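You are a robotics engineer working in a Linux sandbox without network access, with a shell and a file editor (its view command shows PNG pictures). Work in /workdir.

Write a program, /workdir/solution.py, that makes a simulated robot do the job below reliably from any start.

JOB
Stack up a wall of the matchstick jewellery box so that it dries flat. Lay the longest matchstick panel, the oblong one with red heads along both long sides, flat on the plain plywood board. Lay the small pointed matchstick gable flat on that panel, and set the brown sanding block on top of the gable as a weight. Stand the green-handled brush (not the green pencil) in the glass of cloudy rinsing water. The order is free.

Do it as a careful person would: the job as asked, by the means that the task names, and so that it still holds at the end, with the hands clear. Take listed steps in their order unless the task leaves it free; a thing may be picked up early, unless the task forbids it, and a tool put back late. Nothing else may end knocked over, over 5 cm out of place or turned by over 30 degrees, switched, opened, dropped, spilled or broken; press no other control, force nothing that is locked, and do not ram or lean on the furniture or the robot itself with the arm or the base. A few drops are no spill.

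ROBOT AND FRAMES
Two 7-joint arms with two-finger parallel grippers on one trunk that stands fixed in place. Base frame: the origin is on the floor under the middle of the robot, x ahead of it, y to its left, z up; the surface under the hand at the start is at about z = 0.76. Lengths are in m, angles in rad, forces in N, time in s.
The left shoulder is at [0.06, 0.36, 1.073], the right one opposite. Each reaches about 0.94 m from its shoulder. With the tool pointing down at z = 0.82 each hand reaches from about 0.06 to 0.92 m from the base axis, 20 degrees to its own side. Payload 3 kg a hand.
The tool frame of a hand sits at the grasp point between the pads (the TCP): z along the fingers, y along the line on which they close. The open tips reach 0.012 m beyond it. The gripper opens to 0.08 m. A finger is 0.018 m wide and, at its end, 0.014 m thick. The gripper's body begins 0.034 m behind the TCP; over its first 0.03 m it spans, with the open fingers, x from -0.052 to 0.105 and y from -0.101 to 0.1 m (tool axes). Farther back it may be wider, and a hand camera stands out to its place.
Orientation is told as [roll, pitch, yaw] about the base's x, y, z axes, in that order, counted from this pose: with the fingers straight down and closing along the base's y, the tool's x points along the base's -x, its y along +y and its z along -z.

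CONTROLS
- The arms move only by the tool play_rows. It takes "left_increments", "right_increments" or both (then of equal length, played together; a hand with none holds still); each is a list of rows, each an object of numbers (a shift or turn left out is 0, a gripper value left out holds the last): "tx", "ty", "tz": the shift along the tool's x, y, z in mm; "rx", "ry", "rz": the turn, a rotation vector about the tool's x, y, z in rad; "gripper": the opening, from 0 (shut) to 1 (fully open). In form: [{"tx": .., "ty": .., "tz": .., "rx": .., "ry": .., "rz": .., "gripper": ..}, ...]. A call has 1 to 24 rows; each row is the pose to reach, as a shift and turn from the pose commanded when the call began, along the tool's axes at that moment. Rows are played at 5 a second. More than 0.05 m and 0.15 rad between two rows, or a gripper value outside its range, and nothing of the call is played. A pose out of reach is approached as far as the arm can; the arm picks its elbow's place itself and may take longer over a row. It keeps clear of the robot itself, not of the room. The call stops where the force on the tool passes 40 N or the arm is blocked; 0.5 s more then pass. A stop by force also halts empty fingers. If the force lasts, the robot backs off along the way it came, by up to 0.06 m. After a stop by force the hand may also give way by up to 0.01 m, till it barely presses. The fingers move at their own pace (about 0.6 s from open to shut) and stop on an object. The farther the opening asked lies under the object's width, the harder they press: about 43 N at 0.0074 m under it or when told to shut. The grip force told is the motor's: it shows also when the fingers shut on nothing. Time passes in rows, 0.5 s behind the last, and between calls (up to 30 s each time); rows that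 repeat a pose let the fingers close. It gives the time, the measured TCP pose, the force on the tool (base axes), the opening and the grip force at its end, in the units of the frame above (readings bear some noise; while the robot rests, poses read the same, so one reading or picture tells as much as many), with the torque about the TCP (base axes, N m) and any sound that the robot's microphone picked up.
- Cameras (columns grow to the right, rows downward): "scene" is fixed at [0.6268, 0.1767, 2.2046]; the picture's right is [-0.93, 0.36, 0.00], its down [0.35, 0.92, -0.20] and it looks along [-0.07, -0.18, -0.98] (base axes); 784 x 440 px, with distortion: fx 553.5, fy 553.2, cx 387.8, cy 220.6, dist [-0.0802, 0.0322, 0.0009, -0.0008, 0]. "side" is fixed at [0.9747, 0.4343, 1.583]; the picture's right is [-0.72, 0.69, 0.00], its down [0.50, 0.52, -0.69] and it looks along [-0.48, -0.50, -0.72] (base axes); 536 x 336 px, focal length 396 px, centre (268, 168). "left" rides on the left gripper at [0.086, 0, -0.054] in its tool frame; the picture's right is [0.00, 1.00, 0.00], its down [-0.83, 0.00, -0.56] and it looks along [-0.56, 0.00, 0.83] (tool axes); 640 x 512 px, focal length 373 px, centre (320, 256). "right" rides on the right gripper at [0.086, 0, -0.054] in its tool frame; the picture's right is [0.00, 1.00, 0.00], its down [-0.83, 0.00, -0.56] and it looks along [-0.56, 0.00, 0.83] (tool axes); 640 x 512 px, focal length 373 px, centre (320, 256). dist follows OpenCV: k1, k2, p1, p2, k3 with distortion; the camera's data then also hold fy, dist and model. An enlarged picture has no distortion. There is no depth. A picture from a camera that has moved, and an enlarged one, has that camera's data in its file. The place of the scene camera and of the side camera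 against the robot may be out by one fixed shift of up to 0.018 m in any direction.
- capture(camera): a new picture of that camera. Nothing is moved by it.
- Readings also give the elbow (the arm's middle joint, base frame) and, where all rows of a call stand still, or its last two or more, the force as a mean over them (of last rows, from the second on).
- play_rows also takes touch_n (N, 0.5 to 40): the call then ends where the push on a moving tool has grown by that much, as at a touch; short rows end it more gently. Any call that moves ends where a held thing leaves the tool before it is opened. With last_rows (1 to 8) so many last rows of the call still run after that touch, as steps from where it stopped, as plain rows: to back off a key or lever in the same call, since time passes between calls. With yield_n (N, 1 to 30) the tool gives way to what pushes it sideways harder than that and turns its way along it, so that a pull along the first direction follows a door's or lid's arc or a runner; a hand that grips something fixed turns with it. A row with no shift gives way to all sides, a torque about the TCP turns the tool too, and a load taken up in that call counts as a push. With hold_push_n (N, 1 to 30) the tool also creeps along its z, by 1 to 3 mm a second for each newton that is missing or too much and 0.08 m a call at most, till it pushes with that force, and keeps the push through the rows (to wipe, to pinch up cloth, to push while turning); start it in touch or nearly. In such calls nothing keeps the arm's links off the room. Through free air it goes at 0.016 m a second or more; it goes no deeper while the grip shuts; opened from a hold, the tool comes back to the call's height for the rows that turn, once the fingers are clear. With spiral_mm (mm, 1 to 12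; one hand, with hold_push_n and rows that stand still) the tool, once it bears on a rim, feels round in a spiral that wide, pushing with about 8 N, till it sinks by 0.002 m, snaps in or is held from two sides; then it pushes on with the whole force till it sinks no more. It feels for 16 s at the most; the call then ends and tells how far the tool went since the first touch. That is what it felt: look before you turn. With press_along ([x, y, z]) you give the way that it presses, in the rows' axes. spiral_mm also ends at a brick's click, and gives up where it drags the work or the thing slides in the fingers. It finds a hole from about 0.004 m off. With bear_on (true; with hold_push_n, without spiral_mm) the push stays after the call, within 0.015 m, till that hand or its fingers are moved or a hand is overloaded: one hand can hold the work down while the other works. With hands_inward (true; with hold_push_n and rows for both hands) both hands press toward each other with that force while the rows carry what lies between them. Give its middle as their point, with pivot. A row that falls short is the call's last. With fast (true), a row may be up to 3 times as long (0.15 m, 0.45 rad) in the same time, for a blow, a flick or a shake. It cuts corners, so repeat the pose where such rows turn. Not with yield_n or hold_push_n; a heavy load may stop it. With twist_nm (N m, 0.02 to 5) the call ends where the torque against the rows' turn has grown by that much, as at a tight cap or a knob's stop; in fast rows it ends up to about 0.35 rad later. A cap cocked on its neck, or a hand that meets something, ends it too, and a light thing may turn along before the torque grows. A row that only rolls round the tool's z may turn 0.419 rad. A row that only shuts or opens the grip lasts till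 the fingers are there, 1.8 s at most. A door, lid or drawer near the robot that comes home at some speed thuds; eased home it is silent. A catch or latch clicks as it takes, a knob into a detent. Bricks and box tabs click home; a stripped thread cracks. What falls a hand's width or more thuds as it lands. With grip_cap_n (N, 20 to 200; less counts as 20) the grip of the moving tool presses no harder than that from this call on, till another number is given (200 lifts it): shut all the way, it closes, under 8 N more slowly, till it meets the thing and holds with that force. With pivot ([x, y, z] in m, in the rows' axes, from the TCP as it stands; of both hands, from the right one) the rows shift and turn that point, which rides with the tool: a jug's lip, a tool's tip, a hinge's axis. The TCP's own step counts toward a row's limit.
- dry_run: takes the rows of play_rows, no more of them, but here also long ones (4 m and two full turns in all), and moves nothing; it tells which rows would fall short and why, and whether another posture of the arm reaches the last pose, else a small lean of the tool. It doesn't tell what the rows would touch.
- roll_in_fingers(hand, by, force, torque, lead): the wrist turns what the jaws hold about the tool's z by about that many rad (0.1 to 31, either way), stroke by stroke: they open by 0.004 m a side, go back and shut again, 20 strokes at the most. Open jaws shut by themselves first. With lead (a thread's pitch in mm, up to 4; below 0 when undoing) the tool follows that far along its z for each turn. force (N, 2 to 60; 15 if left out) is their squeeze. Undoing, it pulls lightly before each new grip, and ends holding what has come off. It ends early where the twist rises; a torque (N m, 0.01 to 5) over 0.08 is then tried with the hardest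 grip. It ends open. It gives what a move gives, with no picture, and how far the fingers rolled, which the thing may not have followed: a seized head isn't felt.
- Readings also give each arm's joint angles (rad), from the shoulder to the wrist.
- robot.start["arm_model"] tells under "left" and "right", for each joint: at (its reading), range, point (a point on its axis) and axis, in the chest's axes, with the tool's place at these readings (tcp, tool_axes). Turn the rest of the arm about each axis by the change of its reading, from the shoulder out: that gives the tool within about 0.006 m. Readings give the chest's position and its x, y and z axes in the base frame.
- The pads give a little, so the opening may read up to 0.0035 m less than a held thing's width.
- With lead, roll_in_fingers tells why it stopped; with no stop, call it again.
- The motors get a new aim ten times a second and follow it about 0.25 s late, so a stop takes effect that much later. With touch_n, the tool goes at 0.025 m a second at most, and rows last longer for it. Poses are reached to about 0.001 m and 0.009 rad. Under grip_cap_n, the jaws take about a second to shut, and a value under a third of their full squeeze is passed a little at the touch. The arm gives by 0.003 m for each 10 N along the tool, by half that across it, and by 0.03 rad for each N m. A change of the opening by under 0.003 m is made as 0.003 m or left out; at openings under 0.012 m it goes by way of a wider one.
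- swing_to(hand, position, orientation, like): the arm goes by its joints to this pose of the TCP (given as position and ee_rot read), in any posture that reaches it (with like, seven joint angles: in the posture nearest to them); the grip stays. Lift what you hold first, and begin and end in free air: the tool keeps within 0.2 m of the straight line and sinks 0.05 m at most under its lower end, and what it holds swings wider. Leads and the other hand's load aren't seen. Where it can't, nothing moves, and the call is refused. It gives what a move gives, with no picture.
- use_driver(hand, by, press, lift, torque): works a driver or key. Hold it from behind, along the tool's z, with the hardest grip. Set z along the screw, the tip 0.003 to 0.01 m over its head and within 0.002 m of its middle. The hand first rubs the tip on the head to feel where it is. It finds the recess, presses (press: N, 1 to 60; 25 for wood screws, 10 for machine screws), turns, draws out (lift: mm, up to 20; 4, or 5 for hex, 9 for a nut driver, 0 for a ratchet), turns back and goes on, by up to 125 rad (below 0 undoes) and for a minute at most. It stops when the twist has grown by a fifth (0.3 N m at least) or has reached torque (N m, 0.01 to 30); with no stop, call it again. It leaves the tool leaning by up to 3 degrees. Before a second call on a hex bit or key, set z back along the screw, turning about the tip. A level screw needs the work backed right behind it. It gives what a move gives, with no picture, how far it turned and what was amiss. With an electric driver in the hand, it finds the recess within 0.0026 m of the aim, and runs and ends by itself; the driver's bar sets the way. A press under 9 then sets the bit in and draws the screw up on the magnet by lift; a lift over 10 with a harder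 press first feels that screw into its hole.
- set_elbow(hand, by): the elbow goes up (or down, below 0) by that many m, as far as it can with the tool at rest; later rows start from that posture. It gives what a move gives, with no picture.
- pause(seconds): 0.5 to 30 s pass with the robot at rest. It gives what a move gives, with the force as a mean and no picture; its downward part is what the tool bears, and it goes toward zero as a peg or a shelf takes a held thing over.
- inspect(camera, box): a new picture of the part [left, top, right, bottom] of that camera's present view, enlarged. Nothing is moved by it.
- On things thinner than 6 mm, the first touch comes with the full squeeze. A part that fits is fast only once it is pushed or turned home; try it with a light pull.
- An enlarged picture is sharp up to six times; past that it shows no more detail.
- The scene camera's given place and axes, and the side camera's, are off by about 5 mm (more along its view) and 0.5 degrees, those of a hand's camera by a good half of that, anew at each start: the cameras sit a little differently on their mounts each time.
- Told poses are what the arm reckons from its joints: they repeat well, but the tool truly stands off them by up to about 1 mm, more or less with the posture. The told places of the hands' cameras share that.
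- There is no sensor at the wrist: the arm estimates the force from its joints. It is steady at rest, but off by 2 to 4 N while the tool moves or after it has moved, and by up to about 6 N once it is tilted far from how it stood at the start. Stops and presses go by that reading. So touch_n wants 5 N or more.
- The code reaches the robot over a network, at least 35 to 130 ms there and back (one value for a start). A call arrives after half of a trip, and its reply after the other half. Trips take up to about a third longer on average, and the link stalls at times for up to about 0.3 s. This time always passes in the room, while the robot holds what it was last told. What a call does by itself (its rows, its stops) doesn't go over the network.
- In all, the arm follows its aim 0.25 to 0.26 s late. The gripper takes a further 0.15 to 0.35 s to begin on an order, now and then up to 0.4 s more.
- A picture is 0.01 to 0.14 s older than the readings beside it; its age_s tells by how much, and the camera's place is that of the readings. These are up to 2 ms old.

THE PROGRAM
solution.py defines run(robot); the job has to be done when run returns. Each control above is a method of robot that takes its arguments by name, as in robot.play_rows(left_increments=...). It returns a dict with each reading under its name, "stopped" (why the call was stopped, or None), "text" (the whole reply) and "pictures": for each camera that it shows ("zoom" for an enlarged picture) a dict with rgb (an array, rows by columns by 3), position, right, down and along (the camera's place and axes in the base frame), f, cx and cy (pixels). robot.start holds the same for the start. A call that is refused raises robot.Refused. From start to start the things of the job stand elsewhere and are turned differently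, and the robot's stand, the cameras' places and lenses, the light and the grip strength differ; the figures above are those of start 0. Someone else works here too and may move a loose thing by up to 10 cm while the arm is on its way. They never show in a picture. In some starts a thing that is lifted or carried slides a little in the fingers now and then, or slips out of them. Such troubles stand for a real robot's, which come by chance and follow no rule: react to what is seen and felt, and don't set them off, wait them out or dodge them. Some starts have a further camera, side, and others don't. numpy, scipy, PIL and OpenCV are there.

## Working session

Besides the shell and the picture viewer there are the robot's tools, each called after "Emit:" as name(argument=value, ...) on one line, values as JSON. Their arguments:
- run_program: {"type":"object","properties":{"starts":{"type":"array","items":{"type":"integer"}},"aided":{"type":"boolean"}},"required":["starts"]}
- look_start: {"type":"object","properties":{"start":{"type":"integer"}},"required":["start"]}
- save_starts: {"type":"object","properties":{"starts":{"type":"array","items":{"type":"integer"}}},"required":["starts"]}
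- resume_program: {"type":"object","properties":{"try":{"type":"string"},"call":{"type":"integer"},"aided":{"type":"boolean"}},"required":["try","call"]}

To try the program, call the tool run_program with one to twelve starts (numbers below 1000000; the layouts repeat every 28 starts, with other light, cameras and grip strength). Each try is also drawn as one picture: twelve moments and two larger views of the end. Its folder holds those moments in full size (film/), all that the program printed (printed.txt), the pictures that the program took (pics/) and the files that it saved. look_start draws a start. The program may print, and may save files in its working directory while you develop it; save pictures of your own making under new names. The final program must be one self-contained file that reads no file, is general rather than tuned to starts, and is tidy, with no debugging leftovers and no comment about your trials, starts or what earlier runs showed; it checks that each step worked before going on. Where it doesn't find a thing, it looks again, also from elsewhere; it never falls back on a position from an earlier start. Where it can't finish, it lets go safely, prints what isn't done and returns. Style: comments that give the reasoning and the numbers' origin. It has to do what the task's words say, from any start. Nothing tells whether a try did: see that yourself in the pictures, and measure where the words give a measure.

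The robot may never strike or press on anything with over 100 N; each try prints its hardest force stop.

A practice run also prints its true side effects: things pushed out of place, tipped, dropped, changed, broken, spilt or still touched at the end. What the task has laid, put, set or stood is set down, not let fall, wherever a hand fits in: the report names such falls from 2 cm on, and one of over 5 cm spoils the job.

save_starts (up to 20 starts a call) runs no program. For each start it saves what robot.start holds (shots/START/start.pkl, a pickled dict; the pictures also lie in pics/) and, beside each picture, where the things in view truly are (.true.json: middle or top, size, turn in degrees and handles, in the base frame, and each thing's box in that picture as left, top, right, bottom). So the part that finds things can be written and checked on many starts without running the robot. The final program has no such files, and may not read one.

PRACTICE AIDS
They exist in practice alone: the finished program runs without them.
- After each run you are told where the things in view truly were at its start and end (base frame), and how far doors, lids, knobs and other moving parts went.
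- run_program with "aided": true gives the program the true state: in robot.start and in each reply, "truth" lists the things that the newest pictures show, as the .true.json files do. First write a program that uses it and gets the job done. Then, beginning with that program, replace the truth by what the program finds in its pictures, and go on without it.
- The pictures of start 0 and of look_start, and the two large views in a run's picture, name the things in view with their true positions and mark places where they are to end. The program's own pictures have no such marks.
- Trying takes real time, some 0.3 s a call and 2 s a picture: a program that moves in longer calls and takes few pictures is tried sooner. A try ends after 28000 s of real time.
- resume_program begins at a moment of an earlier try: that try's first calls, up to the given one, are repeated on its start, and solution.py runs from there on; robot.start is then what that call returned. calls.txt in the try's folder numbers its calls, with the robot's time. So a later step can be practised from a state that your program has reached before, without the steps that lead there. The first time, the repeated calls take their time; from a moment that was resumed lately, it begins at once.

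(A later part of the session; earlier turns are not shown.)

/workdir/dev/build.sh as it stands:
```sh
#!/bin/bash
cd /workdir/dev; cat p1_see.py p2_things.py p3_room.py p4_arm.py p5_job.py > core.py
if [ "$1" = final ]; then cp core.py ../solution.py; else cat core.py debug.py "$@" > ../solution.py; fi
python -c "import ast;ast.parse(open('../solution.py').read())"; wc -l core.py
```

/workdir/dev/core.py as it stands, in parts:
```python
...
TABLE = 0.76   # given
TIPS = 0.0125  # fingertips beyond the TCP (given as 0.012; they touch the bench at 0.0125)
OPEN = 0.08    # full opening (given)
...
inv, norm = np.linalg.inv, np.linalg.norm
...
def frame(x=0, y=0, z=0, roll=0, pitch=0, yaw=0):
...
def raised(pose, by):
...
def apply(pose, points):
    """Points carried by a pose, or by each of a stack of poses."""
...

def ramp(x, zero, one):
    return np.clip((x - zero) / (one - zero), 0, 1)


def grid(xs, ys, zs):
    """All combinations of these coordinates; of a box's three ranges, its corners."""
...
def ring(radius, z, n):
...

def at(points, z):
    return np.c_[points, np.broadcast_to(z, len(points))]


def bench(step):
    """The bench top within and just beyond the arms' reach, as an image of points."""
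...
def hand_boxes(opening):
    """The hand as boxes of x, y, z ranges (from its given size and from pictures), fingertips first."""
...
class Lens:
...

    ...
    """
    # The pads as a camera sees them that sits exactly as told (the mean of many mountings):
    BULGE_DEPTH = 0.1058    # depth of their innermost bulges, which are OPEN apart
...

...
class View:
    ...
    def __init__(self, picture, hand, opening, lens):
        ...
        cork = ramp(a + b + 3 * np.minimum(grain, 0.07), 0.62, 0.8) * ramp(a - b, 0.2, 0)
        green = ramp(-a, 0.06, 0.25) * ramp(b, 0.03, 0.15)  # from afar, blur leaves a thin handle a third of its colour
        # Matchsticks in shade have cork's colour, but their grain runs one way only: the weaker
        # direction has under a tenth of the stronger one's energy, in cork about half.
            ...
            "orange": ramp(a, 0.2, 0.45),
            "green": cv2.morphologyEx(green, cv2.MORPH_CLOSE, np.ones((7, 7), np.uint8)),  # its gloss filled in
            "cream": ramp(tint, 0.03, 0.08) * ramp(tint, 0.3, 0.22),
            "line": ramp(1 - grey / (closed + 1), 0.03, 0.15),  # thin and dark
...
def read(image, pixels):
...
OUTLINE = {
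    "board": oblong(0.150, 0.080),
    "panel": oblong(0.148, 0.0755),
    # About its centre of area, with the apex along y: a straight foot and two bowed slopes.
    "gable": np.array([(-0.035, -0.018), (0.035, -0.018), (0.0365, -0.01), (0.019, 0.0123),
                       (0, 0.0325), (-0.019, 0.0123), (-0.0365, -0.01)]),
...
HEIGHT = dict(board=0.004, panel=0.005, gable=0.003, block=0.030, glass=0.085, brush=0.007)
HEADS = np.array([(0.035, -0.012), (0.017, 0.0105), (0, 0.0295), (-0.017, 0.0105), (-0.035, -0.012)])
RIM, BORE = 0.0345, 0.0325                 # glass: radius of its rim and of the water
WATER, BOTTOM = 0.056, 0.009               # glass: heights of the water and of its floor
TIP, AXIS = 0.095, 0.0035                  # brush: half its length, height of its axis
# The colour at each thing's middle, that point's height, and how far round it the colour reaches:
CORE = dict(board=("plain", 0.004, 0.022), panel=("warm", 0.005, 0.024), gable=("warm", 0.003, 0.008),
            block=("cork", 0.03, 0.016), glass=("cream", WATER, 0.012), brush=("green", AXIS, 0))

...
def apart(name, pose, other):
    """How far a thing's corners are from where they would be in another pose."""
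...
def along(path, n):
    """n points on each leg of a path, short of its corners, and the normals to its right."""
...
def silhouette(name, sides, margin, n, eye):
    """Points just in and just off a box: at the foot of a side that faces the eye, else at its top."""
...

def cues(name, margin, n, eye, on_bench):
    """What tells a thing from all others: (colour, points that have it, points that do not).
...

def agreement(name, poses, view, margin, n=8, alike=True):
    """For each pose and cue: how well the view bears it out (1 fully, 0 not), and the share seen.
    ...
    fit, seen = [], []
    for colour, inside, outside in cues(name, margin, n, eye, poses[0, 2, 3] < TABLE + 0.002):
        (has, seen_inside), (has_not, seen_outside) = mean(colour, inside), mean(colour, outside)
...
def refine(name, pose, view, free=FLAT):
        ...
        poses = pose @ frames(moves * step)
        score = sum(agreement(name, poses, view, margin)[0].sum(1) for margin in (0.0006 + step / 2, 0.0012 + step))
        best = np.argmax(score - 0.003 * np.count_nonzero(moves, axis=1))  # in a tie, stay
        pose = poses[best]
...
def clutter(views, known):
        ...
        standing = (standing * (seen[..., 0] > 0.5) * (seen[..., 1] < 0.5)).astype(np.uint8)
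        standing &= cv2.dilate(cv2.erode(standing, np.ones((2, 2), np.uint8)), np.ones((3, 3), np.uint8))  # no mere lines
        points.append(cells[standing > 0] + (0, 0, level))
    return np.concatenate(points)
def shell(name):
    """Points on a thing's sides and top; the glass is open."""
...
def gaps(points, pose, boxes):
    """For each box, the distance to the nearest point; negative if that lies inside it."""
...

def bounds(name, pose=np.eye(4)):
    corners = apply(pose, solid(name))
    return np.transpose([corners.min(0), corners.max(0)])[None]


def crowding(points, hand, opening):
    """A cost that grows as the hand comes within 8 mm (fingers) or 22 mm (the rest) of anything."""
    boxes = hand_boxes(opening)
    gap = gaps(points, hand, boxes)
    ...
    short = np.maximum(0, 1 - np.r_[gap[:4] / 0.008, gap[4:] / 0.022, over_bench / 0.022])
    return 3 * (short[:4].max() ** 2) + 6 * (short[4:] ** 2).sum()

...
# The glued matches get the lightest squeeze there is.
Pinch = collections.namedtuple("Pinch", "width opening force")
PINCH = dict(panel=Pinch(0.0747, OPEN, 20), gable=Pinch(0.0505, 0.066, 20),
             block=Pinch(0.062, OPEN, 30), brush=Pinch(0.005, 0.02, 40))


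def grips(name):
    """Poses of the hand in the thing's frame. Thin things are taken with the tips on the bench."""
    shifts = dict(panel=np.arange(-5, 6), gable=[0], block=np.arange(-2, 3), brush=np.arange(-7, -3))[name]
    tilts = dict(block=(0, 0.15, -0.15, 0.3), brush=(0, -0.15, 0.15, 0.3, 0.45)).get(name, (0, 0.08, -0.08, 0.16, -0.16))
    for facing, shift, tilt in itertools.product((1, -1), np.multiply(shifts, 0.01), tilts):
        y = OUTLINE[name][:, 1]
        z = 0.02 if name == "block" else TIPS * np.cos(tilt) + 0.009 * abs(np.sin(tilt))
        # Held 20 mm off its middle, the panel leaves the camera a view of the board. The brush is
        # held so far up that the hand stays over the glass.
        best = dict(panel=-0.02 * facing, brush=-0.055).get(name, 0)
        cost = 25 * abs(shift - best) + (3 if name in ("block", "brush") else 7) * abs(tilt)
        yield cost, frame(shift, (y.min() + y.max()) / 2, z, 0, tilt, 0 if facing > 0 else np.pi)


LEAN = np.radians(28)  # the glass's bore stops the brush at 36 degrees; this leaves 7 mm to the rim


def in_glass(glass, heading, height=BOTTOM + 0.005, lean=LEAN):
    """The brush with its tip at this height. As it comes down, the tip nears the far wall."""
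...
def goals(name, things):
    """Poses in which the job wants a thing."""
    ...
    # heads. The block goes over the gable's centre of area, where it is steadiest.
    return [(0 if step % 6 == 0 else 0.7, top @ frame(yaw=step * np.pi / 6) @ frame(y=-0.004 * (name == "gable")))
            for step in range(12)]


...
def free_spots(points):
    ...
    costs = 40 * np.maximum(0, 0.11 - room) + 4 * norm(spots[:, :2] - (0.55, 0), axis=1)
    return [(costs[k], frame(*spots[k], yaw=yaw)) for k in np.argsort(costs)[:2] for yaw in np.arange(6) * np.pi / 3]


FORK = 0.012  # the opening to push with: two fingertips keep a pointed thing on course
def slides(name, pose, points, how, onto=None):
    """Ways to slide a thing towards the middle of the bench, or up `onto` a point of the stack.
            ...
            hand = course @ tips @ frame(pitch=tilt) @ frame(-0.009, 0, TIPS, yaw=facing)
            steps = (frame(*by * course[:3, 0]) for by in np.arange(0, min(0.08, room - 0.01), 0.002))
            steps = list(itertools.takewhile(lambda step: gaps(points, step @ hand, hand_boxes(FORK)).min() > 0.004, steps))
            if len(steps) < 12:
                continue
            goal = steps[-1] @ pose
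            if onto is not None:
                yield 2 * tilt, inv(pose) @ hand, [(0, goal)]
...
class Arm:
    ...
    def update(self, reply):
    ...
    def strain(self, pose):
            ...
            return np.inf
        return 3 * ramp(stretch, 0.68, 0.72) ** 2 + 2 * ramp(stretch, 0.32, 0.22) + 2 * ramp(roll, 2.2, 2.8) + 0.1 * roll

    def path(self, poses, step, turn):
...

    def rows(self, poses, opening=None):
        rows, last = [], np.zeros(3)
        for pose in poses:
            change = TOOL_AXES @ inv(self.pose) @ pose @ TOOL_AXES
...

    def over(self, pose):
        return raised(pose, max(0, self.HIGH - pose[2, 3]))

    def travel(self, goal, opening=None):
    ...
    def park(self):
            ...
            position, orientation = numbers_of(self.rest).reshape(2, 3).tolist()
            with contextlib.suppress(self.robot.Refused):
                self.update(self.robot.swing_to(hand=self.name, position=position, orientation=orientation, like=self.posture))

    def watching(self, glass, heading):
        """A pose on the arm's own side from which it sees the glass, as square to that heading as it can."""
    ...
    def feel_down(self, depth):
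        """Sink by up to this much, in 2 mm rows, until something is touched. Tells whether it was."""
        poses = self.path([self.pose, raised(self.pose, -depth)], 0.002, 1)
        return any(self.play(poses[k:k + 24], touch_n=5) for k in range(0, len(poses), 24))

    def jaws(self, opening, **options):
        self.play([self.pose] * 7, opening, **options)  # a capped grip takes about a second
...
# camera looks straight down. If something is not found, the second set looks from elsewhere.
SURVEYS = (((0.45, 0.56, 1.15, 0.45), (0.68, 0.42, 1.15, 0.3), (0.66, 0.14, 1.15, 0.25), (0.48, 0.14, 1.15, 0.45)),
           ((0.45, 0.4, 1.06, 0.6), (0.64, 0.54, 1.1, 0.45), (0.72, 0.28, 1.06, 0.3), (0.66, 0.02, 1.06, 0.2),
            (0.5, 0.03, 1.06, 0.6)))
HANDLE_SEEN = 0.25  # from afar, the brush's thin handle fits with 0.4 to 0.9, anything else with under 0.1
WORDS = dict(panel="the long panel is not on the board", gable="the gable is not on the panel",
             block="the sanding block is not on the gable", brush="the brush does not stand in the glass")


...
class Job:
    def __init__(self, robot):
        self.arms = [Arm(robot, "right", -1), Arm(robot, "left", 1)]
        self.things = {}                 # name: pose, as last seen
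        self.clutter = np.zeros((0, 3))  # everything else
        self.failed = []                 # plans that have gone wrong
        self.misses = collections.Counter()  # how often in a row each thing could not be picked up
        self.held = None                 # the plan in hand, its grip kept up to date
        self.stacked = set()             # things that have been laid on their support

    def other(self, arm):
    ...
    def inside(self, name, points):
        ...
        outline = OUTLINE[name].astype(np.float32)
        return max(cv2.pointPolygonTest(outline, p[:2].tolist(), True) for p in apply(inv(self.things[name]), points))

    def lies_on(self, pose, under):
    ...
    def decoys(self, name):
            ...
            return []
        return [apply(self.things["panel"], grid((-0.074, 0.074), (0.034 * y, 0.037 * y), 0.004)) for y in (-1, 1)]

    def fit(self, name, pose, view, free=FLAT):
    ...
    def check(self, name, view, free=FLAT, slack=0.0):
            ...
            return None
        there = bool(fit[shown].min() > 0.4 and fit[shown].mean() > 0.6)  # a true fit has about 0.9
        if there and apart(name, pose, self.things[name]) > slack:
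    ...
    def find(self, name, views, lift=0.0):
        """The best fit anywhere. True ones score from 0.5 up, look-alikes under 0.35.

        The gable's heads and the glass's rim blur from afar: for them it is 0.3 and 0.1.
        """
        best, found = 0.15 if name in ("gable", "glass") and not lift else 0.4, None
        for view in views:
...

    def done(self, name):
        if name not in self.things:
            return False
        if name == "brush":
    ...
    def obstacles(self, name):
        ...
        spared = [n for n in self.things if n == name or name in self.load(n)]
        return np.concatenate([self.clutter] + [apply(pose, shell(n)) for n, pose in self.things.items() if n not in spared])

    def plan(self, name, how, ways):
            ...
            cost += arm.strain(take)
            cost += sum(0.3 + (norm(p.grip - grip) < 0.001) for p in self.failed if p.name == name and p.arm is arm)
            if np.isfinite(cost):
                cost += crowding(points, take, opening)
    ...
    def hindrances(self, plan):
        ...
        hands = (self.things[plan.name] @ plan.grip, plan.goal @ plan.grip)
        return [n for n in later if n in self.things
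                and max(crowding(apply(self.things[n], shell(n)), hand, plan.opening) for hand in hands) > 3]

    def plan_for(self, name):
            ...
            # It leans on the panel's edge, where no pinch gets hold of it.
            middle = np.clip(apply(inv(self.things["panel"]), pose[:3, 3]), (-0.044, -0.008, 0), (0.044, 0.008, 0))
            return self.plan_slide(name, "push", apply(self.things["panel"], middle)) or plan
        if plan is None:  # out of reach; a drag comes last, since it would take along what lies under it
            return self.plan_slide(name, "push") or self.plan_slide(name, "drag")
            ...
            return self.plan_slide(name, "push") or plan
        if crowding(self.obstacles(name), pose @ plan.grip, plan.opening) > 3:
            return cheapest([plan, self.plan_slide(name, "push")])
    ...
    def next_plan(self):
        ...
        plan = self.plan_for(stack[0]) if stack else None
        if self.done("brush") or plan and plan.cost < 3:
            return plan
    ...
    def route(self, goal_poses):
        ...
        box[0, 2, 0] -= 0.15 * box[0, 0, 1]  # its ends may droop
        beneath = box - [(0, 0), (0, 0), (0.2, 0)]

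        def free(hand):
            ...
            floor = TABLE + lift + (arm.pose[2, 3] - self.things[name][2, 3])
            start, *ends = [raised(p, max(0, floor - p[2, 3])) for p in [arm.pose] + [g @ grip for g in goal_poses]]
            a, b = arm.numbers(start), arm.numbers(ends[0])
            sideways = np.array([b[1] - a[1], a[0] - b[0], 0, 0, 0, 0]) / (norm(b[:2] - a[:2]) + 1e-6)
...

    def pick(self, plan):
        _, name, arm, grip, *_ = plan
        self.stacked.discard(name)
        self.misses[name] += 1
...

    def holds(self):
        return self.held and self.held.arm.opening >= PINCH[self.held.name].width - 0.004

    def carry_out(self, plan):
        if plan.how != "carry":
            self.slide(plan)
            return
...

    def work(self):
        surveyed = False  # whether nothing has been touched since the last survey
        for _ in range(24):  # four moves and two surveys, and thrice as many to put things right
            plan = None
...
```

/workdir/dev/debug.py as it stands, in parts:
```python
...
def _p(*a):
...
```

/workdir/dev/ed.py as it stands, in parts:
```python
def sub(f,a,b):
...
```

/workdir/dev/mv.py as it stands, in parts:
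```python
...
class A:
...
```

```bash
cd /workdir/dev && cp core.py core_before_tidy.py && mkdir -p bak && cp p?_*.py bak/ && cat > e12.py <<'EOF'
from ed import sub, between
f='p1_see.py'
sub(f,"TIPS = 0.0125  # fingertips beyond the TCP (given as 0.012; they touch the bench at 0.0125)",
      "TIPS = 0.0125  # fingertips beyond the TCP (the given 0.012 and half of the pose's 1 mm error)")
sub(f,"    # The pads as a camera sees them that sits exactly as told (the mean of many mountings):",
      "    # The pads as measured in the picture of a camera that sits exactly as told:")
sub(f,"""        green = ramp(-a, 0.06, 0.25) * ramp(b, 0.03, 0.15)  # from afar, blur leaves a thin handle a third of its colour
""","""        # From afar, blur leaves the thin handle a third of its colour, and its gloss has none.
        green = ramp(-a, 0.06, 0.25) * ramp(b, 0.03, 0.15)
        green = cv2.morphologyEx(green, cv2.MORPH_CLOSE, np.ones((7, 7), np.uint8))
""")
sub(f,"""            "green": cv2.morphologyEx(green, cv2.MORPH_CLOSE, np.ones((7, 7), np.uint8)),  # its gloss filled in
""","""            "green": green,
""")
sub(f,"""def at(points, z):
""","""def at(points, z):
    \"\"\"Points of the plane, put at a height.\"\"\"
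""")
sub(f,"""def ramp(x, zero, one):
""","""def ramp(x, zero, one):
    \"\"\"A soft threshold: 0 up to `zero`, 1 from `one` on.\"\"\"
""")

f='p2_things.py'
between(f,"def cues(name, margin, n, eye, on_bench):","def agreement(",'''# A cue is (colour, points that have it, points that do not). The points lie `margin` to both sides
# of a thing's edges, about n to an edge; `eye` is the camera in the thing's frame, if that is known.
# An edge of wood only shows against the bench, so it is no cue for a thing that is stacked or carried.
BOTH = np.array([-1, 1])
SIDES = ((0, 2), (1, 3))  # of an oblong: the long ones, the short ones


def slab_cues(name, edge, face, margin, n, eye):
    if eye is None:  # its sides show in the picture, by how much is not known yet
        margin += HEIGHT[name] / 7
    x, y = OUTLINE[name][2] - 0.01
    top = (face, grid(np.linspace(-x, x, n), (-y, 0, y), HEIGHT[name]), None)
    return [(edge, *silhouette(name, sides, margin, n, eye)) for sides in SIDES] + [top]


def board_cues(margin, n, eye, on_bench):
    return slab_cues("board", "warm", "plain", margin, n, eye)


def block_cues(margin, n, eye, on_bench):
    if on_bench:
        return slab_cues("block", "cork", "cork", margin, n, eye)
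    # Seen at a slant its sides look as streaky as the matches under it, so its top has to tell.
    return [("speckled", at(silhouette("block", sides, margin + 0.002, n, eye)[0][:, :2], HEIGHT["block"]),
             silhouette("block", sides, margin, n, eye)[1]) for sides in SIDES]


def panel_cues(margin, n, eye, on_bench):
    """Two rows of heads, and wood all across its middle: two square panels in a row have a gap there."""
    x, rows, z = np.linspace(-0.066, 0.066, 2 * n), 0.0355 * BOTH, HEIGHT["panel"] - 0.001
    heads = ("red", grid(x, rows, z), grid(x[::2], np.r_[rows - 0.002 - margin, rows + 0.002 + margin], z))
    middle = ("warm", grid(np.linspace(-0.012, 0.012, n), 0.026 * BOTH, HEIGHT["panel"]), None)
    if on_bench:
        return [heads, middle] + [("warm", *silhouette("panel", sides, margin, n, eye)) for sides in SIDES]
    ends = ("red", grid((0.0735 - margin) * BOTH, rows, z), grid((0.0735 + margin) * BOTH, rows, z))
    return [heads, middle, ends]


def gable_cues(margin, n, eye, on_bench):
    """Heads along each of its slopes that stop at its foot, and wood down to that foot."""
    line, normals = along(HEADS, n // 2 + 1)
    aside, foot, z = (0.002 + margin) * normals, OUTLINE["gable"][0, 1], HEIGHT["gable"]
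    cues = []
    for side in (1, -1):
        slope = side * line[:, 0] > 0
        beside = np.r_[(line + aside)[slope], (line - aside)[slope], [(side * 0.038, foot - margin)]]
        cues.append(("red", at(line[slope], z), at(beside, z)))
    if on_bench:
        x = np.linspace(-0.024, 0.024, n)
        cues.append(("warm", grid(x, foot + margin, z), grid(x, foot - margin, z)))
    return cues


def brush_cues(margin, n, eye, on_bench):
    """Unlike the pencil, it has a long bare ferrule, and nothing beyond its green butt."""
    x = np.linspace(-0.088, 0.048, 2 * n)
    radius = np.interp(x, (-TIP, 0.02), (0.002, 0.0042))
    flanks = [at(np.r_[np.c_[x, y], np.c_[x, -y]], AXIS)
              for y in (np.maximum(radius - margin, 0), radius + margin)]
    ends = [np.r_[grid(-TIP + by, 0, AXIS), grid(0.051 - by, 0.0015 * BOTH, 0.008)]
            for by in (2 * margin, -2 * margin)]
    cues = [("green", *flanks), ("green", *ends)]
    if eye is None or eye[2] >= 0.12:  # from lower down, the ferrule hides the bristles
        bare = np.r_[np.linspace(0.06, 0.076, n), np.linspace(-0.107, -0.098, n)]
        cues.append(("orange", grid((0.087, 0.091), 0, AXIS), grid(bare, 0, AXIS)))
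    return cues


def glass_cues(margin, n, eye, on_bench):
    """The rim shows as a thin dark line, and the water is faintly tinted."""
    circle, out = ring(RIM, HEIGHT["glass"] - 0.001, 4 * n), ring(0.001 + margin, 0, 4 * n)
    rim = ("line", circle, circle + out)
    if eye is None:
        return [rim, ("cream", ring(0.022, WATER, 2 * n), ring(0.07, WATER, 2 * n))]
    # The water's outline is its surface on the far side of the glass, and its floor on the near side.
    wall = ring(BORE, 0, 4 * n)
    near = wall @ eye > BORE ** 2
    water = at(wall[:, :2], np.where(near, BOTTOM + 0.002, WATER))
    out[:, 2] = np.where(near, -1, 1) * (0.001 + margin) * norm(eye[:2]) / norm(eye)
    return [("cream", water - out, water + out), ("cream", ring(0.015, WATER, n), None), rim]


CUES = dict(board=board_cues, panel=panel_cues, gable=gable_cues, block=block_cues,
            glass=glass_cues, brush=brush_cues)


''')
sub(f,"in cues(name, margin, n, eye, poses[0, 2, 3] < TABLE + 0.002):","in CUES[name](margin, n, eye, poses[0, 2, 3] < TABLE + 0.002):")
sub(f,"""        score = sum(agreement(name, poses, view, margin)[0].sum(1) for margin in (0.0006 + step / 2, 0.0012 + step))
""","""        margins = 0.0006 + step / 2, 0.0012 + step
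        score = sum(agreement(name, poses, view, margin)[0].sum(1) for margin in margins)
""")
sub(f,"""HEADS = np.array([(0.035, -0.012), (0.017, 0.0105), (0, 0.0295), (-0.017, 0.0105), (-0.035, -0.012)])
RIM, BORE = 0.0345, 0.0325                 # glass: radius of its rim and of the water
WATER, BOTTOM = 0.056, 0.009               # glass: heights of the water and of its floor
TIP, AXIS = 0.095, 0.0035                  # brush: half its length, height of its axis
""","""RIM, BORE = 0.0345, 0.0325    # glass: radius of its rim and of the water
WATER, BOTTOM = 0.056, 0.009  # glass: heights of the water and of its floor
TIP, AXIS = 0.095, 0.0035     # brush: half its length, height of its axis
# The line of the gable's heads:
HEADS = np.array([(0.035, -0.012), (0.017, 0.0105), (0, 0.0295), (-0.017, 0.0105), (-0.035, -0.012)])
""")
sub(f,"""    \"\"\"Climb to the best fit near a pose, in steps from 4 mm down to 0.25 mm.\"\"\"""",
      """    \"\"\"Climb to the best fit near a pose, in steps from 4 mm down to 0.25 mm. Gives its agreement too.\"\"\"""")

f='p3_room.py'
sub(f,"""        standing &= cv2.dilate(cv2.erode(standing, np.ones((2, 2), np.uint8)), np.ones((3, 3), np.uint8))  # no mere lines
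""","""        thick = cv2.erode(standing, np.ones((2, 2), np.uint8))  # a mere line is no obstacle
        standing &= cv2.dilate(thick, np.ones((3, 3), np.uint8))
""")
sub(f,"""def bounds(name, pose=np.eye(4)):
""","""def bounds(name, pose=np.eye(4)):
    \"\"\"The box round a thing.\"\"\"
""")
sub(f,"""    \"\"\"A cost that grows as the hand comes within 8 mm (fingers) or 22 mm (the rest) of anything.\"\"\"
""","""    \"\"\"A cost that grows as the hand comes within 8 mm (fingers) or 22 mm (the rest) of anything.\"\"\"
""")
sub(f,"""def crowding(points, hand, opening):""","""TOUCHING = 3  # the crowding at which a finger touches


def crowding(points, hand, opening):""")
sub(f,"    return 3 * (short[:4].max() ** 2) + 6 * (short[4:] ** 2).sum()","    return TOUCHING * (short[:4].max() ** 2 + 2 * (short[4:] ** 2).sum())")
between(f,"Pinch = collections","LEAN = ",'''Pinch = collections.namedtuple("Pinch", "width opening force")
PINCH = dict(panel=Pinch(0.0747, OPEN, 20), gable=Pinch(0.0505, 0.066, 20),
             block=Pinch(0.062, OPEN, 30), brush=Pinch(0.005, 0.02, 40))
# Where along it the fingers may take each thing, in cm from its middle, and the hand's tilts there:
NEARLY_UPRIGHT = (0, 0.08, -0.08, 0.16, -0.16)
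HOLDS = dict(panel=(range(-5, 6), NEARLY_UPRIGHT), gable=([0], NEARLY_UPRIGHT),
             block=(range(-2, 3), (0, 0.15, -0.15, 0.3)), brush=(range(-7, -3), (0, -0.15, 0.15, 0.3, 0.45)))


def grips(name):
    """Poses of the hand in the thing's frame. Thin things are taken with the tips on the bench."""
    shifts, tilts = HOLDS[name]
    y = OUTLINE[name][:, 1]
    for facing, shift, tilt in itertools.product((1, -1), np.multiply(shifts, 0.01), tilts):
        z = 0.02 if name == "block" else TIPS * np.cos(tilt) + 0.009 * abs(np.sin(tilt))
        # Held 20 mm off its middle, the panel leaves the camera a view of the board. The brush is
        # held so far up that the hand stays over the glass.
        best = dict(panel=-0.02 * facing, brush=-0.055).get(name, 0)
        cost = 25 * abs(shift - best) + (3 if name in ("block", "brush") else 7) * abs(tilt)
        yield cost, frame(shift, (y.min() + y.max()) / 2, z, 0, tilt, 0 if facing > 0 else np.pi)


''')
sub(f,"""    return [(0 if step % 6 == 0 else 0.7, top @ frame(yaw=step * np.pi / 6) @ frame(y=-0.004 * (name == "gable")))
            for step in range(12)]
""","""    offset = frame(y=-0.004 if name == "gable" else 0)
    return [(0 if step % 6 == 0 else 0.7, top @ frame(yaw=step * np.pi / 6) @ offset) for step in range(12)]
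""")
sub(f,"""    return [(costs[k], frame(*spots[k], yaw=yaw)) for k in np.argsort(costs)[:2] for yaw in np.arange(6) * np.pi / 3]
""","""    return [(costs[k], frame(*spots[k], yaw=yaw))
            for k in np.argsort(costs)[:2] for yaw in np.arange(6) * np.pi / 3]
""")
sub(f,"""            steps = (frame(*by * course[:3, 0]) for by in np.arange(0, min(0.08, room - 0.01), 0.002))
            steps = list(itertools.takewhile(lambda step: gaps(points, step @ hand, hand_boxes(FORK)).min() > 0.004, steps))
            if len(steps) < 12:
                continue
            goal = steps[-1] @ pose
""","""            steps = []
            for by in np.arange(0, min(0.08, room - 0.01), 0.002):
                step = frame(*by * course[:3, 0])
                if gaps(points, step @ hand, hand_boxes(FORK)).min() <= 0.004:
                    break
                steps.append(step)
            if len(steps) < 12:  # too short to be of use
                continue
            goal = steps[-1] @ pose
""")

f='p4_arm.py'
sub(f,"""        return 3 * ramp(stretch, 0.68, 0.72) ** 2 + 2 * ramp(stretch, 0.32, 0.22) + 2 * ramp(roll, 2.2, 2.8) + 0.1 * roll
""","""        stretched, folded = ramp(stretch, 0.68, 0.72), ramp(stretch, 0.32, 0.22)
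        return 3 * stretched ** 2 + 2 * folded + 2 * ramp(roll, 2.2, 2.8) + 0.1 * roll
""")
sub(f,"""            with contextlib.suppress(self.robot.Refused):
                self.update(self.robot.swing_to(hand=self.name, position=position, orientation=orientation, like=self.posture))
""","""            with contextlib.suppress(self.robot.Refused):
                self.update(self.robot.swing_to(hand=self.name, position=position, orientation=orientation,
                                                like=self.posture))
""")
sub(f,"""        \"\"\"Go to rest, and back into the first posture: on round trips the shoulder winds towards its stop.\"\"\"""",
      """        \"\"\"Go to rest, and back into the first posture, so that the shoulder does not wind to its stop.\"\"\"""")
sub(f,"""    def rows(self, poses, opening=None):
""","""    def rows(self, poses, opening=None):
        \"\"\"These poses as the robot takes them: as increments along the tool's present axes.\"\"\"
""")
sub(f,"""    def over(self, pose):
""","""    def over(self, pose):
        \"\"\"The pose, raised to the height of travel.\"\"\"
""")
sub(f,"""        poses = self.path([self.pose, raised(self.pose, -depth)], 0.002, 1)
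        return any(self.play(poses[k:k + 24], touch_n=5) for k in range(0, len(poses), 24))
""","""        poses = self.path([self.pose, raised(self.pose, -depth)], 0.002, 1)
        # 5 N is the least that stands out from the force reading's error (given).
        return any(self.play(poses[k:k + 24], touch_n=5) for k in range(0, len(poses), 24))
""")

f='p5_job.py'
sub(f,"""SURVEYS = (((0.45, 0.56, 1.15, 0.45), (0.68, 0.42, 1.15, 0.3), (0.66, 0.14, 1.15, 0.25), (0.48, 0.14, 1.15, 0.45)),
           ((0.45, 0.4, 1.06, 0.6), (0.64, 0.54, 1.1, 0.45), (0.72, 0.28, 1.06, 0.3), (0.66, 0.02, 1.06, 0.2),
            (0.5, 0.03, 1.06, 0.6)))
HANDLE_SEEN = 0.25  # from afar, the brush's thin handle fits with 0.4 to 0.9, anything else with under 0.1
""","""SURVEYS = (
    ((0.45, 0.56, 1.15, 0.45), (0.68, 0.42, 1.15, 0.3), (0.66, 0.14, 1.15, 0.25), (0.48, 0.14, 1.15, 0.45)),
    ((0.45, 0.4, 1.06, 0.6), (0.64, 0.54, 1.1, 0.45), (0.72, 0.28, 1.06, 0.3), (0.66, 0.02, 1.06, 0.2),
     (0.5, 0.03, 1.06, 0.6)),
)
HANDLE_SEEN = 0.25  # the least agreement that counts: from afar the handle is only a few pixels wide
""")
sub(f,"""        self.things = {}                 # name: pose, as last seen
        self.clutter = np.zeros((0, 3))  # everything else
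        self.failed = []                 # plans that have gone wrong
        self.misses = collections.Counter()  # how often in a row each thing could not be picked up
        self.held = None                 # the plan in hand, its grip kept up to date
        self.stacked = set()             # things that have been laid on their support
""","""        self.things = {}                     # name: pose, as last seen
        self.clutter = np.zeros((0, 3))      # everything else
        self.stacked = set()                 # things that have been laid on their support
        self.held = None                     # the plan in hand, its grip kept up to date
        self.failed = []                     # plans that have gone wrong
        self.misses = collections.Counter()  # how often in a row each thing could not be picked up
""")
sub(f,"""        return max(cv2.pointPolygonTest(outline, p[:2].tolist(), True) for p in apply(inv(self.things[name]), points))
""","""        points = apply(inv(self.things[name]), points)[:, :2].tolist()
        return max(cv2.pointPolygonTest(outline, point, True) for point in points)
""")
sub(f,"""        return [apply(self.things["panel"], grid((-0.074, 0.074), (0.034 * y, 0.037 * y), 0.004)) for y in (-1, 1)]
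""","""        return [apply(self.things["panel"], grid(0.074 * BOTH, (0.034 * y, 0.037 * y), 0.004)) for y in BOTH]
""")
sub(f,"""        \"\"\"The best fit anywhere. True ones score from 0.5 up, look-alikes under 0.35.

        The gable's heads and the glass's rim blur from afar: for them it is 0.3 and 0.1.
        \"\"\"
""","""        \"\"\"The best fit anywhere, or None. The cues are multiplied, so a look-alike that lacks one fails.

        Four cues at 0.8 make 0.4. The gable's heads and the glass's rim blur from afar, so less does for them.
        \"\"\"
""")
sub(f,"""  # a true fit has about 0.9""","""  # every cue has to show""")
sub(f,"""        return np.concatenate([self.clutter] + [apply(pose, shell(n)) for n, pose in self.things.items() if n not in spared])
""","""        others = [apply(pose, shell(n)) for n, pose in self.things.items() if n not in spared]
        return np.concatenate([self.clutter] + others)
""")
sub(f,"""            cost += sum(0.3 + (norm(p.grip - grip) < 0.001) for p in self.failed if p.name == name and p.arm is arm)
""","""            # After a failure another grip is preferred, and in the end the other arm.
            failures = [plan for plan in self.failed if plan.name == name and plan.arm is arm]
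            cost += sum(0.3 + (norm(plan.grip - grip) < 0.001) for plan in failures)
""")
sub(f,"""        return [n for n in later if n in self.things
                and max(crowding(apply(self.things[n], shell(n)), hand, plan.opening) for hand in hands) > 3]
""","""        return [n for n in later if n in self.things and any(
            crowding(apply(self.things[n], shell(n)), hand, plan.opening) > TOUCHING for hand in hands)]
""")
sub(f,"""            middle = np.clip(apply(inv(self.things["panel"]), pose[:3, 3]), (-0.044, -0.008, 0), (0.044, 0.008, 0))
            return self.plan_slide(name, "push", apply(self.things["panel"], middle)) or plan
""","""            panel, inner = self.things["panel"], np.array([0.044, 0.008, 0])  # 30 mm inside its edges
            nearest = np.clip(apply(inv(panel), pose[:3, 3]), -inner, inner)
            return self.plan_slide(name, "push", apply(panel, nearest)) or plan
""")
sub(f,"""pose @ plan.grip, plan.opening) > 3:""","""pose @ plan.grip, plan.opening) > TOUCHING:""")
sub(f,"""or plan and plan.cost < 3:""","""or plan and plan.cost < TOUCHING:""")
sub(f,"""            start, *ends = [raised(p, max(0, floor - p[2, 3])) for p in [arm.pose] + [g @ grip for g in goal_poses]]
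""","""            start, *ends = [raised(hand, max(0, floor - hand[2, 3])) for hand in stations]
""")
sub(f,"""        beneath = box - [(0, 0), (0, 0), (0.2, 0)]
""","""        beneath = box - [(0, 0), (0, 0), (0.2, 0)]  # what it would fall on
        stations = [arm.pose] + [goal @ grip for goal in goal_poses]
""")
sub(f,"""    def done(self, name):
""","""    def done(self, name):
        \"\"\"Whether a thing was last seen where the job wants it.\"\"\"
""")
sub(f,"""    def pick(self, plan):
""","""    def pick(self, plan):
        \"\"\"Feel the way down and close the jaws. Their opening tells whether they hold the thing.\"\"\"
""")
sub(f,"""    def holds(self):
""","""    def holds(self):
        \"\"\"Whether the jaws are still held apart. The pads give by up to 3.5 mm (given).\"\"\"
""")
sub(f,"""    def carry_out(self, plan):
""","""    def carry_out(self, plan):
        \"\"\"Make one move. If its goal is gone, the thing is put back where it was taken.\"\"\"
""")
sub(f,"""    def work(self):
""","""    def work(self):
        \"\"\"Move things until a fresh survey leaves nothing to do, or nothing that can be done.\"\"\"
""")
EOF
python e12.py && ./build.sh final && awk 'length>112 {print FILENAME":"FNR": "length": "$0}' core.py
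cat > t30.py <<'EOF'
import numpy as np, core as N, core_before_tidy as O
rng=np.random.default_rng(0); worst=0
for name in N.THINGS:
  for it in range(40):
    m=rng.uniform(.0006,.005); n=int(rng.choice([4,8])); eye=None if it%3==0 else rng.uniform((-.3,-.3,.05),(.3,.3,.4)); ob=bool(it%2)
    a=N.CUES[name](m,n,eye,ob); b=O.cues(name,m,n,eye,ob)
    assert len(a)==len(b),(name,len(a),len(b))
    for x,y in zip(a,b):
        assert x[0]==y[0]
        for p,q in zip(x[1:],y[1:]):
            assert (p is None)==(q is None)
            if p is not None: worst=max(worst,abs(p-q).max())
for name in N.PINCH:
    for (c,g),(d,h) in zip(N.grips(name),O.grips(name),strict=True): worst=max(worst,abs(c-d),abs(g-h).max())
pts=rng.uniform((.4,-.3,.76),(.9,.3,.8),(60,3))
for how in("push","drag"):
    a=list(N.slides("gable",N.frame(.7,.2,.76),pts,how)); b=list(O.slides("gable",N.frame(.7,.2,.76),pts,how)); print(len(a),len(b))
    for x,y in zip(a,b,strict=True): worst=max(worst,abs(x[0]-y[0]),abs(x[2][0][1]-y[2][0][1]).max())
for i in range(50):
    h=N.frame(*rng.uniform((.4,-.3,.77),(.9,.3,.85))); worst=max(worst,abs(N.crowding(pts,h,.08)-O.crowding(pts,h,.08)))
th={n:N.frame(.5,.1,.76,yaw=.3) for n in N.THINGS}
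for name in N.PINCH:
    for x,y in zip(N.goals(name,th),O.goals(name,th),strict=True): worst=max(worst,abs(x[0]-y[0]),abs(x[1]-y[1]).max())
print("worst",worst)
EOF
python t30.py
python - <<'EOF'
import ast,re,collections
s=open('/workdir/dev/core.py').read(); t=ast.parse(s)
names=collections.Counter(re.findall(r"[A-Za-z_]\w*",s))
for n in ast.walk(t):
    if isinstance(n,(ast.FunctionDef,ast.ClassDef)) and names[n.name]<2: print("unused def",n.name)
    if isinstance(n,ast.FunctionDef):
        st={x.id for x in ast.walk(n) if isinstance(x,ast.Name) and isinstance(x.ctx,ast.Store)}|{a.arg for a in n.args.args}
        ld={x.id for x in ast.walk(n) if isinstance(x,ast.Name) and isinstance(x.ctx,ast.Load)}
        u=st-ld-{"_"}
        if u: print(n.name,u)
for n in t.body:
    if isinstance(n,ast.Assign):
        for x in ast.walk(n.targets[0]):
            if isinstance(x,ast.Name) and names[x.id]<2: print("unused",x.id)
EOF
```

```text
1313 core.py
0 0
0 0
worst 0.004583217010057844
board_cues {'on_bench'}
gable_cues {'eye'}
brush_cues {'on_bench'}
glass_cues {'on_bench'}
unused def run
```

```bash
cd /workdir/dev && cat > e13.py <<'EOF'
from ed import sub, between
f='p2_things.py'
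between(f,"    circle, out = ring(RIM,","CUES = ",'''    rim, out = ring(RIM, HEIGHT["glass"] - 0.001, 4 * n), ring(0.001 + margin, 0, 4 * n)
    if eye is None:
        return [("line", rim, rim + out), ("cream", ring(0.022, WATER, 2 * n), ring(0.07, WATER, 2 * n))]
    # The water's outline is its surface on the far side of the glass, and its floor on the near side.
    wall = ring(BORE, 0, 4 * n)
    near = wall @ eye > BORE ** 2
    water = at(wall[:, :2], np.where(near, BOTTOM + 0.002, WATER))
    out[:, 2] = np.where(near, -1, 1) * (0.001 + margin) * norm(eye[:2]) / norm(eye)
    return [("cream", water - out, water + out), ("cream", ring(0.015, WATER, n), None),
            ("line", rim, rim + out)]


''')
EOF
python e13.py && ./build.sh final && sed -i 's/(60,3))/(12,3))/' t30.py && python t30.py
cat > hookc.py <<'EOF'


# ---- practice-only: the board is believed elsewhere once; the block has to be relayed once
_n = collections.Counter()
_np = Job.next_plan
def _np2(job):
    if not _n["b"] and "board" in job.things:
        _n["b"] = 1
        rng = np.random.default_rng(int(abs(job.things["board"][1, 3]) * 1000))
        a, d, w = rng.uniform(0, 6.28), rng.uniform(0.02, 0.09), rng.uniform(-0.3, 0.3)
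        job.things["board"] = frame(d * np.cos(a), d * np.sin(a)) @ job.things["board"] @ frame(yaw=w)
        _p("DROP board believed off by", d, w)
    return _np(job)
Job.next_plan = _np2
_pc = Job.plan_carry
def _pc2(job, name, ends):
    if name in ("gable", "block") and ends[0][1][2, 3] > TABLE + 0.002 and not _n[name]:
        _n[name] = 1; _p("DROP no direct way for", name)
        return None
    return _pc(job, name, ends)
Job.plan_carry = _pc2
EOF
./build.sh hookc.py
```

```text
1313 core.py
55 55
55 55
worst 1.734723475976807e-18
1313 core.py
```

Emit:
run_program(starts=[40,41,42], aided=true)

```text
start 40: the program ran to its end; ended at 947 s after 482 calls; force stops 0; side effects: none; picture: runs/025_start40/film.png
truly, at the start (base frame, m): long matchstick panel middle [0.752, 0.098, 0.763], turned 107.0 degrees; plywood base middle [0.412, -0.107, 0.762], turned 49.0 degrees; matchstick gable middle [0.742, -0.126, 0.762], turned -74.0 degrees; sanding block middle [0.494, 0.351, 0.775], turned -100.0 degrees; glue brush middle [0.711, -0.226, 0.764], turned 173.0 degrees; water glass top [0.425, -0.37, 0.769], turned 35.0 degrees; match middle [0.616, 0.301, 0.761], turned -66.0 degrees; match middle [0.63, 0.29, 0.761], turned -71.0 degrees; match middle [0.626, 0.306, 0.764], turned 33.0 degrees; match middle [0.656, 0.274, 0.761], turned -43.0 degrees; match middle [0.636, 0.323, 0.764], turned 7.0 degrees; match middle [0.636, 0.319, 0.761], turned 113.0 degrees; match middle [0.621, 0.336, 0.761], turned -92.0 degrees; match middle [0.674, 0.29, 0.761], turned 106.0 degrees; match middle [0.633, 0.351, 0.761], turned -79.0 degrees; match middle [0.678, 0.297, 0.764], turned 84.0 degrees
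truly, at the end (base frame, m): long matchstick panel middle [0.414, -0.109, 0.767], turned 44.0 degrees; plywood base middle [0.413, -0.107, 0.762], turned 50.0 degrees; matchstick gable middle [0.475, -0.135, 0.762], turned -56.0 degrees; sanding block middle [0.494, 0.351, 0.775], turned -100.0 degrees; glue brush middle [0.397, -0.372, 0.846], turned 3.0 degrees; water glass top [0.425, -0.37, 0.769], turned 35.0 degrees; spray bottle trigger middle [0.776, -0.657, 0.985], turned to -0.0 degrees (shut 0.0, open 20.0); rinsing glass middle [0.425, -0.37, 0.803], turned 35.0 degrees; matchbox middle [0.635, 0.53, 0.767], turned -96.0 degrees; green matchbox tray middle [0.635, 0.53, 0.764], slid to 0.0 (shut 0.0, open 0.04); matchbox middle [0.64, 0.615, 0.767], turned -87.0 degrees; purple matchbox tray middle [0.64, 0.615, 0.764], slid to 0.0 (shut 0.0, open 0.04); matchbox middle [0.645, 0.445, 0.767], turned 8.0 degrees; sponge middle [0.665, -0.675, 0.776]
truly, parts that move: spray bottle trigger turns from 0 (shut) to 20 (open) degrees: -0 at the start, -0 to -0 on the way, -0 at the end; green matchbox tray slides from 0 (shut) to 40 (open) mm: 0 at the start, 0 to 0 on the way, 0 at the end; purple matchbox tray slides from 0 (shut) to 40 (open) mm: 0 at the start, 0 to 0 on the way, 0 at the end; blue matchbox tray slides from 0 (shut) to 40 (open) mm: 0 at the start, 0 to 0 on the way, 0 at the end; desk fan vanes turns from 0 (shut) to 180 (open) degrees: 0 at the start, 0 to 0 on the way, 0 at the end; press wheel turns from 0 (shut) to 1440 (open) degrees: 0 at the start, 0 to 0 on the way, 0 at the end; tweezer leg turns from 0 (shut) to 4 (open) degrees: -0 at the start, -0 to -0 on the way, -0 at the end; lamp switch turns from -8 (shut) to 8 (open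) degrees: 8 at the start, 8 to 8 on the way, 8 at the end
Trying again: the left arm was stopped: stopped in row 7 (left hand): the held thing left the tool; the commanded pose is now the measured one.
Trying again: the right arm was stopped: stopped in row 11 (right hand): the held thing left the tool; the commanded pose is now the measured one.
Trying again: the left arm was stopped: stopped in row 5 (left hand): the held thing left the tool; the commanded pose is now the measured one.
Trying again: a finger has come down on something beside the gable.
Trying again: a finger has come down on something beside the gable.
Trying again: a finger has come down on something beside the gable.
Trying again: a finger has come down on something beside the gable.
Trying again: a finger has come down on something beside the gable.
Trying again: a finger has come down on something beside the gable.
Trying again: a finger has come down on something beside the gable.
Not done: the gable is not on the panel; the sanding block is not on the gable.

start 41: the program ran to its end; ended at 722 s after 394 calls; force stops 0; side effects: none; picture: runs/025_start41/film.png
truly, at the start (base frame, m): long matchstick panel middle [0.757, 0.048, 0.763], turned -167.0 degrees; plywood base middle [0.482, -0.093, 0.762], turned -103.0 degrees; matchstick gable middle [0.598, -0.172, 0.762], turned -39.0 degrees; sanding block middle [0.45, 0.121, 0.775], turned -98.0 degrees; glue brush middle [0.741, -0.289, 0.764], turned 50.0 degrees; water glass top [0.482, -0.37, 0.769], turned -174.0 degrees; rinsing glass middle [0.482, -0.37, 0.803], turned -174.0 degrees; match middle [0.63, 0.24, 0.761], turned -71.0 degrees; match middle [0.656, 0.224, 0.761], turned -43.0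 degrees; match middle [0.616, 0.251, 0.761], turned -66.0 degrees; match middle [0.626, 0.256, 0.764], turned 33.0 degrees; match middle [0.636, 0.273, 0.764], turned 7.0 degrees; match middle [0.674, 0.239, 0.761], turned 106.0 degrees; match middle [0.687, 0.224, 0.761], turned -114.0 degrees; match middle [0.636, 0.268, 0.761], turned 113.0 degrees; match middle [0.678, 0.246, 0.764], turned 84.0 degrees
truly, at the end (base frame, m): long matchstick panel middle [0.482, -0.092, 0.767], turned -108.0 degrees; plywood base middle [0.482, -0.093, 0.762], turned -103.0 degrees; matchstick gable middle [0.481, -0.09, 0.771], turned 156.0 degrees; sanding block middle [0.484, -0.094, 0.787], turned -102.0 degrees; glue brush middle [0.454, -0.372, 0.846], turned 4.0 degrees; water glass top [0.482, -0.37, 0.769], turned -174.0 degrees; rinsing glass middle [0.482, -0.37, 0.803], turned -174.0 degrees; matchbox middle [0.64, 0.565, 0.767], turned -87.0 degrees; purple matchbox tray middle [0.64, 0.565, 0.764], slid to 0.0 (shut 0.0, open 0.04); matchbox middle [0.635, 0.48, 0.767], turned -96.0 degrees; green matchbox tray middle [0.635, 0.48, 0.764], slid to 0.0 (shut 0.0, open 0.04)
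truly, parts that move: purple matchbox tray slides from 0 (shut) to 40 (open) mm: 0 at the start, 0 to 0 on the way, 0 at the end; green matchbox tray slides from 0 (shut) to 40 (open) mm: 0 at the start, 0 to 0 on the way, 0 at the end; press wheel turns from 0 (shut) to 1440 (open) degrees: 0 at the start, 0 to 0 on the way, 0 at the end; blue matchbox tray slides from 0 (shut) to 40 (open) mm: 0 at the start, 0 to 0 on the way, 0 at the end; tweezer leg turns from 0 (shut) to 4 (open) degrees: -0 at the start, -0 to -0 on the way, -0 at the end; lamp switch turns from -8 (shut) to 8 (open) degrees: 8 at the start, 8 to 8 on the way, 8 at the end; bottom right parts cabinet drawer slides from 0 (shut) to 109 (open) mm: 0 at the start, 0 to 0 on the way, 0 at the end
Trying again: the left arm was stopped: stopped in row 4 (left hand): the held thing left the tool; the commanded pose is now the measured one.
Trying again: the right arm was stopped: stopped in row 13 (right hand): the held thing left the tool; the commanded pose is now the measured one.
Trying again: the left arm was stopped: stopped in row 6 (left hand): the held thing left the tool; the commanded pose is now the measured one.
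Trying again: the right arm was stopped: stopped in row 4 (right hand): the held thing left the tool; the commanded pose is now the measured one.
All done.

start 42: the program ran to its end; ended at 398 s after 216 calls; force stops 0; side effects: none; picture: runs/025_start42/film.png
truly, at the start (base frame, m): long matchstick panel middle [0.665, 0.096, 0.763], turned 101.0 degrees; plywood base middle [0.44, 0.107, 0.762], turned -116.0 degrees; matchstick gable middle [0.603, -0.089, 0.762], turned -148.0 degrees; sanding block middle [0.455, 0.372, 0.775], turned -43.0 degrees; glue brush middle [0.58, -0.172, 0.764], turned 9.0 degrees; water glass top [0.409, -0.35, 0.769], turned -54.0 degrees; spray bottle trigger middle [0.726, -0.607, 0.985], turned to -0.0 degrees (shut 0.0, open 20.0); paint brush middle [0.646, -0.343, 0.765], turned 7.0 degrees; varnish brush middle [0.652, -0.294, 0.766], turned -4.0 degrees; varnish jar lid middle [0.775, -0.435, 0.807], turned -110.0 degrees; rinsing glass middle [0.409, -0.35, 0.803], turned -54.0 degrees; varnish jar middle [0.775, -0.435, 0.785], turned -110.0 degrees; red paint jar lid middle [0.765, -0.515, 0.803], turned -115.0 degrees; match middle [0.606, 0.324, 0.761], turned -43.0 degrees; tweezers middle [0.682, 0.313, 0.764], turned 93.0 degrees; match middle [0.58, 0.34, 0.761], turned -71.0 degrees
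truly, at the end (base frame, m): long matchstick panel middle [0.42, 0.066, 0.767], turned 58.0 degrees; plywood base middle [0.439, 0.107, 0.762], turned -116.0 degrees; matchstick gable middle [0.422, 0.072, 0.771], turned 142.0 degrees; sanding block middle [0.425, 0.068, 0.787], turned -116.0 degrees; glue brush middle [0.381, -0.35, 0.846], turned 0.0 degrees; water glass top [0.409, -0.35, 0.769], turned -54.0 degrees; spray bottle trigger middle [0.726, -0.607, 0.985], turned to -0.0 degrees (shut 0.0, open 20.0); matchbox middle [0.585, 0.58, 0.767], turned -96.0 degrees; green matchbox tray middle [0.585, 0.58, 0.764], slid to 0.0 (shut 0.0, open 0.04); sponge middle [0.615, -0.625, 0.776]; matchbox middle [0.595, 0.495, 0.767], turned 8.0 degrees; rinsing glass middle [0.409, -0.35, 0.803], turned -54.0 degrees; blue matchbox tray middle [0.595, 0.495, 0.764], slid to 0.0 (shut 0.0, open 0.04); matchbox middle [0.59, 0.665, 0.767], turned -87.0 degrees; purple matchbox tray middle [0.59, 0.665, 0.764], slid to 0.0 (shut 0.0, open 0.04); match middle [0.566, 0.426, 0.761], turned -88.0 degrees
truly, parts that move: spray bottle trigger turns from 0 (shut) to 20 (open) degrees: -0 at the start, -0 to -0 on the way, -0 at the end; tweezer leg turns from 0 (shut) to 4 (open) degrees: -0 at the start, -0 to -0 on the way, -0 at the end; purple matchbox tray slides from 0 (shut) to 40 (open) mm: 0 at the start, 0 to 0 on the way, 0 at the end; desk fan vanes turns from 0 (shut) to 180 (open) degrees: 0 at the start, 0 to 0 on the way, 0 at the end; blue matchbox tray slides from 0 (shut) to 40 (open) mm: 0 at the start, 0 to 0 on the way, 0 at the end; press wheel turns from 0 (shut) to 1440 (open) degrees: 0 at the start, 0 to 0 on the way, 0 at the end; green matchbox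 tray slides from 0 (shut) to 40 (open) mm: 0 at the start, 0 to 0 on the way, 0 at the end
Trying again: the block is not where it should be.
All done.
```

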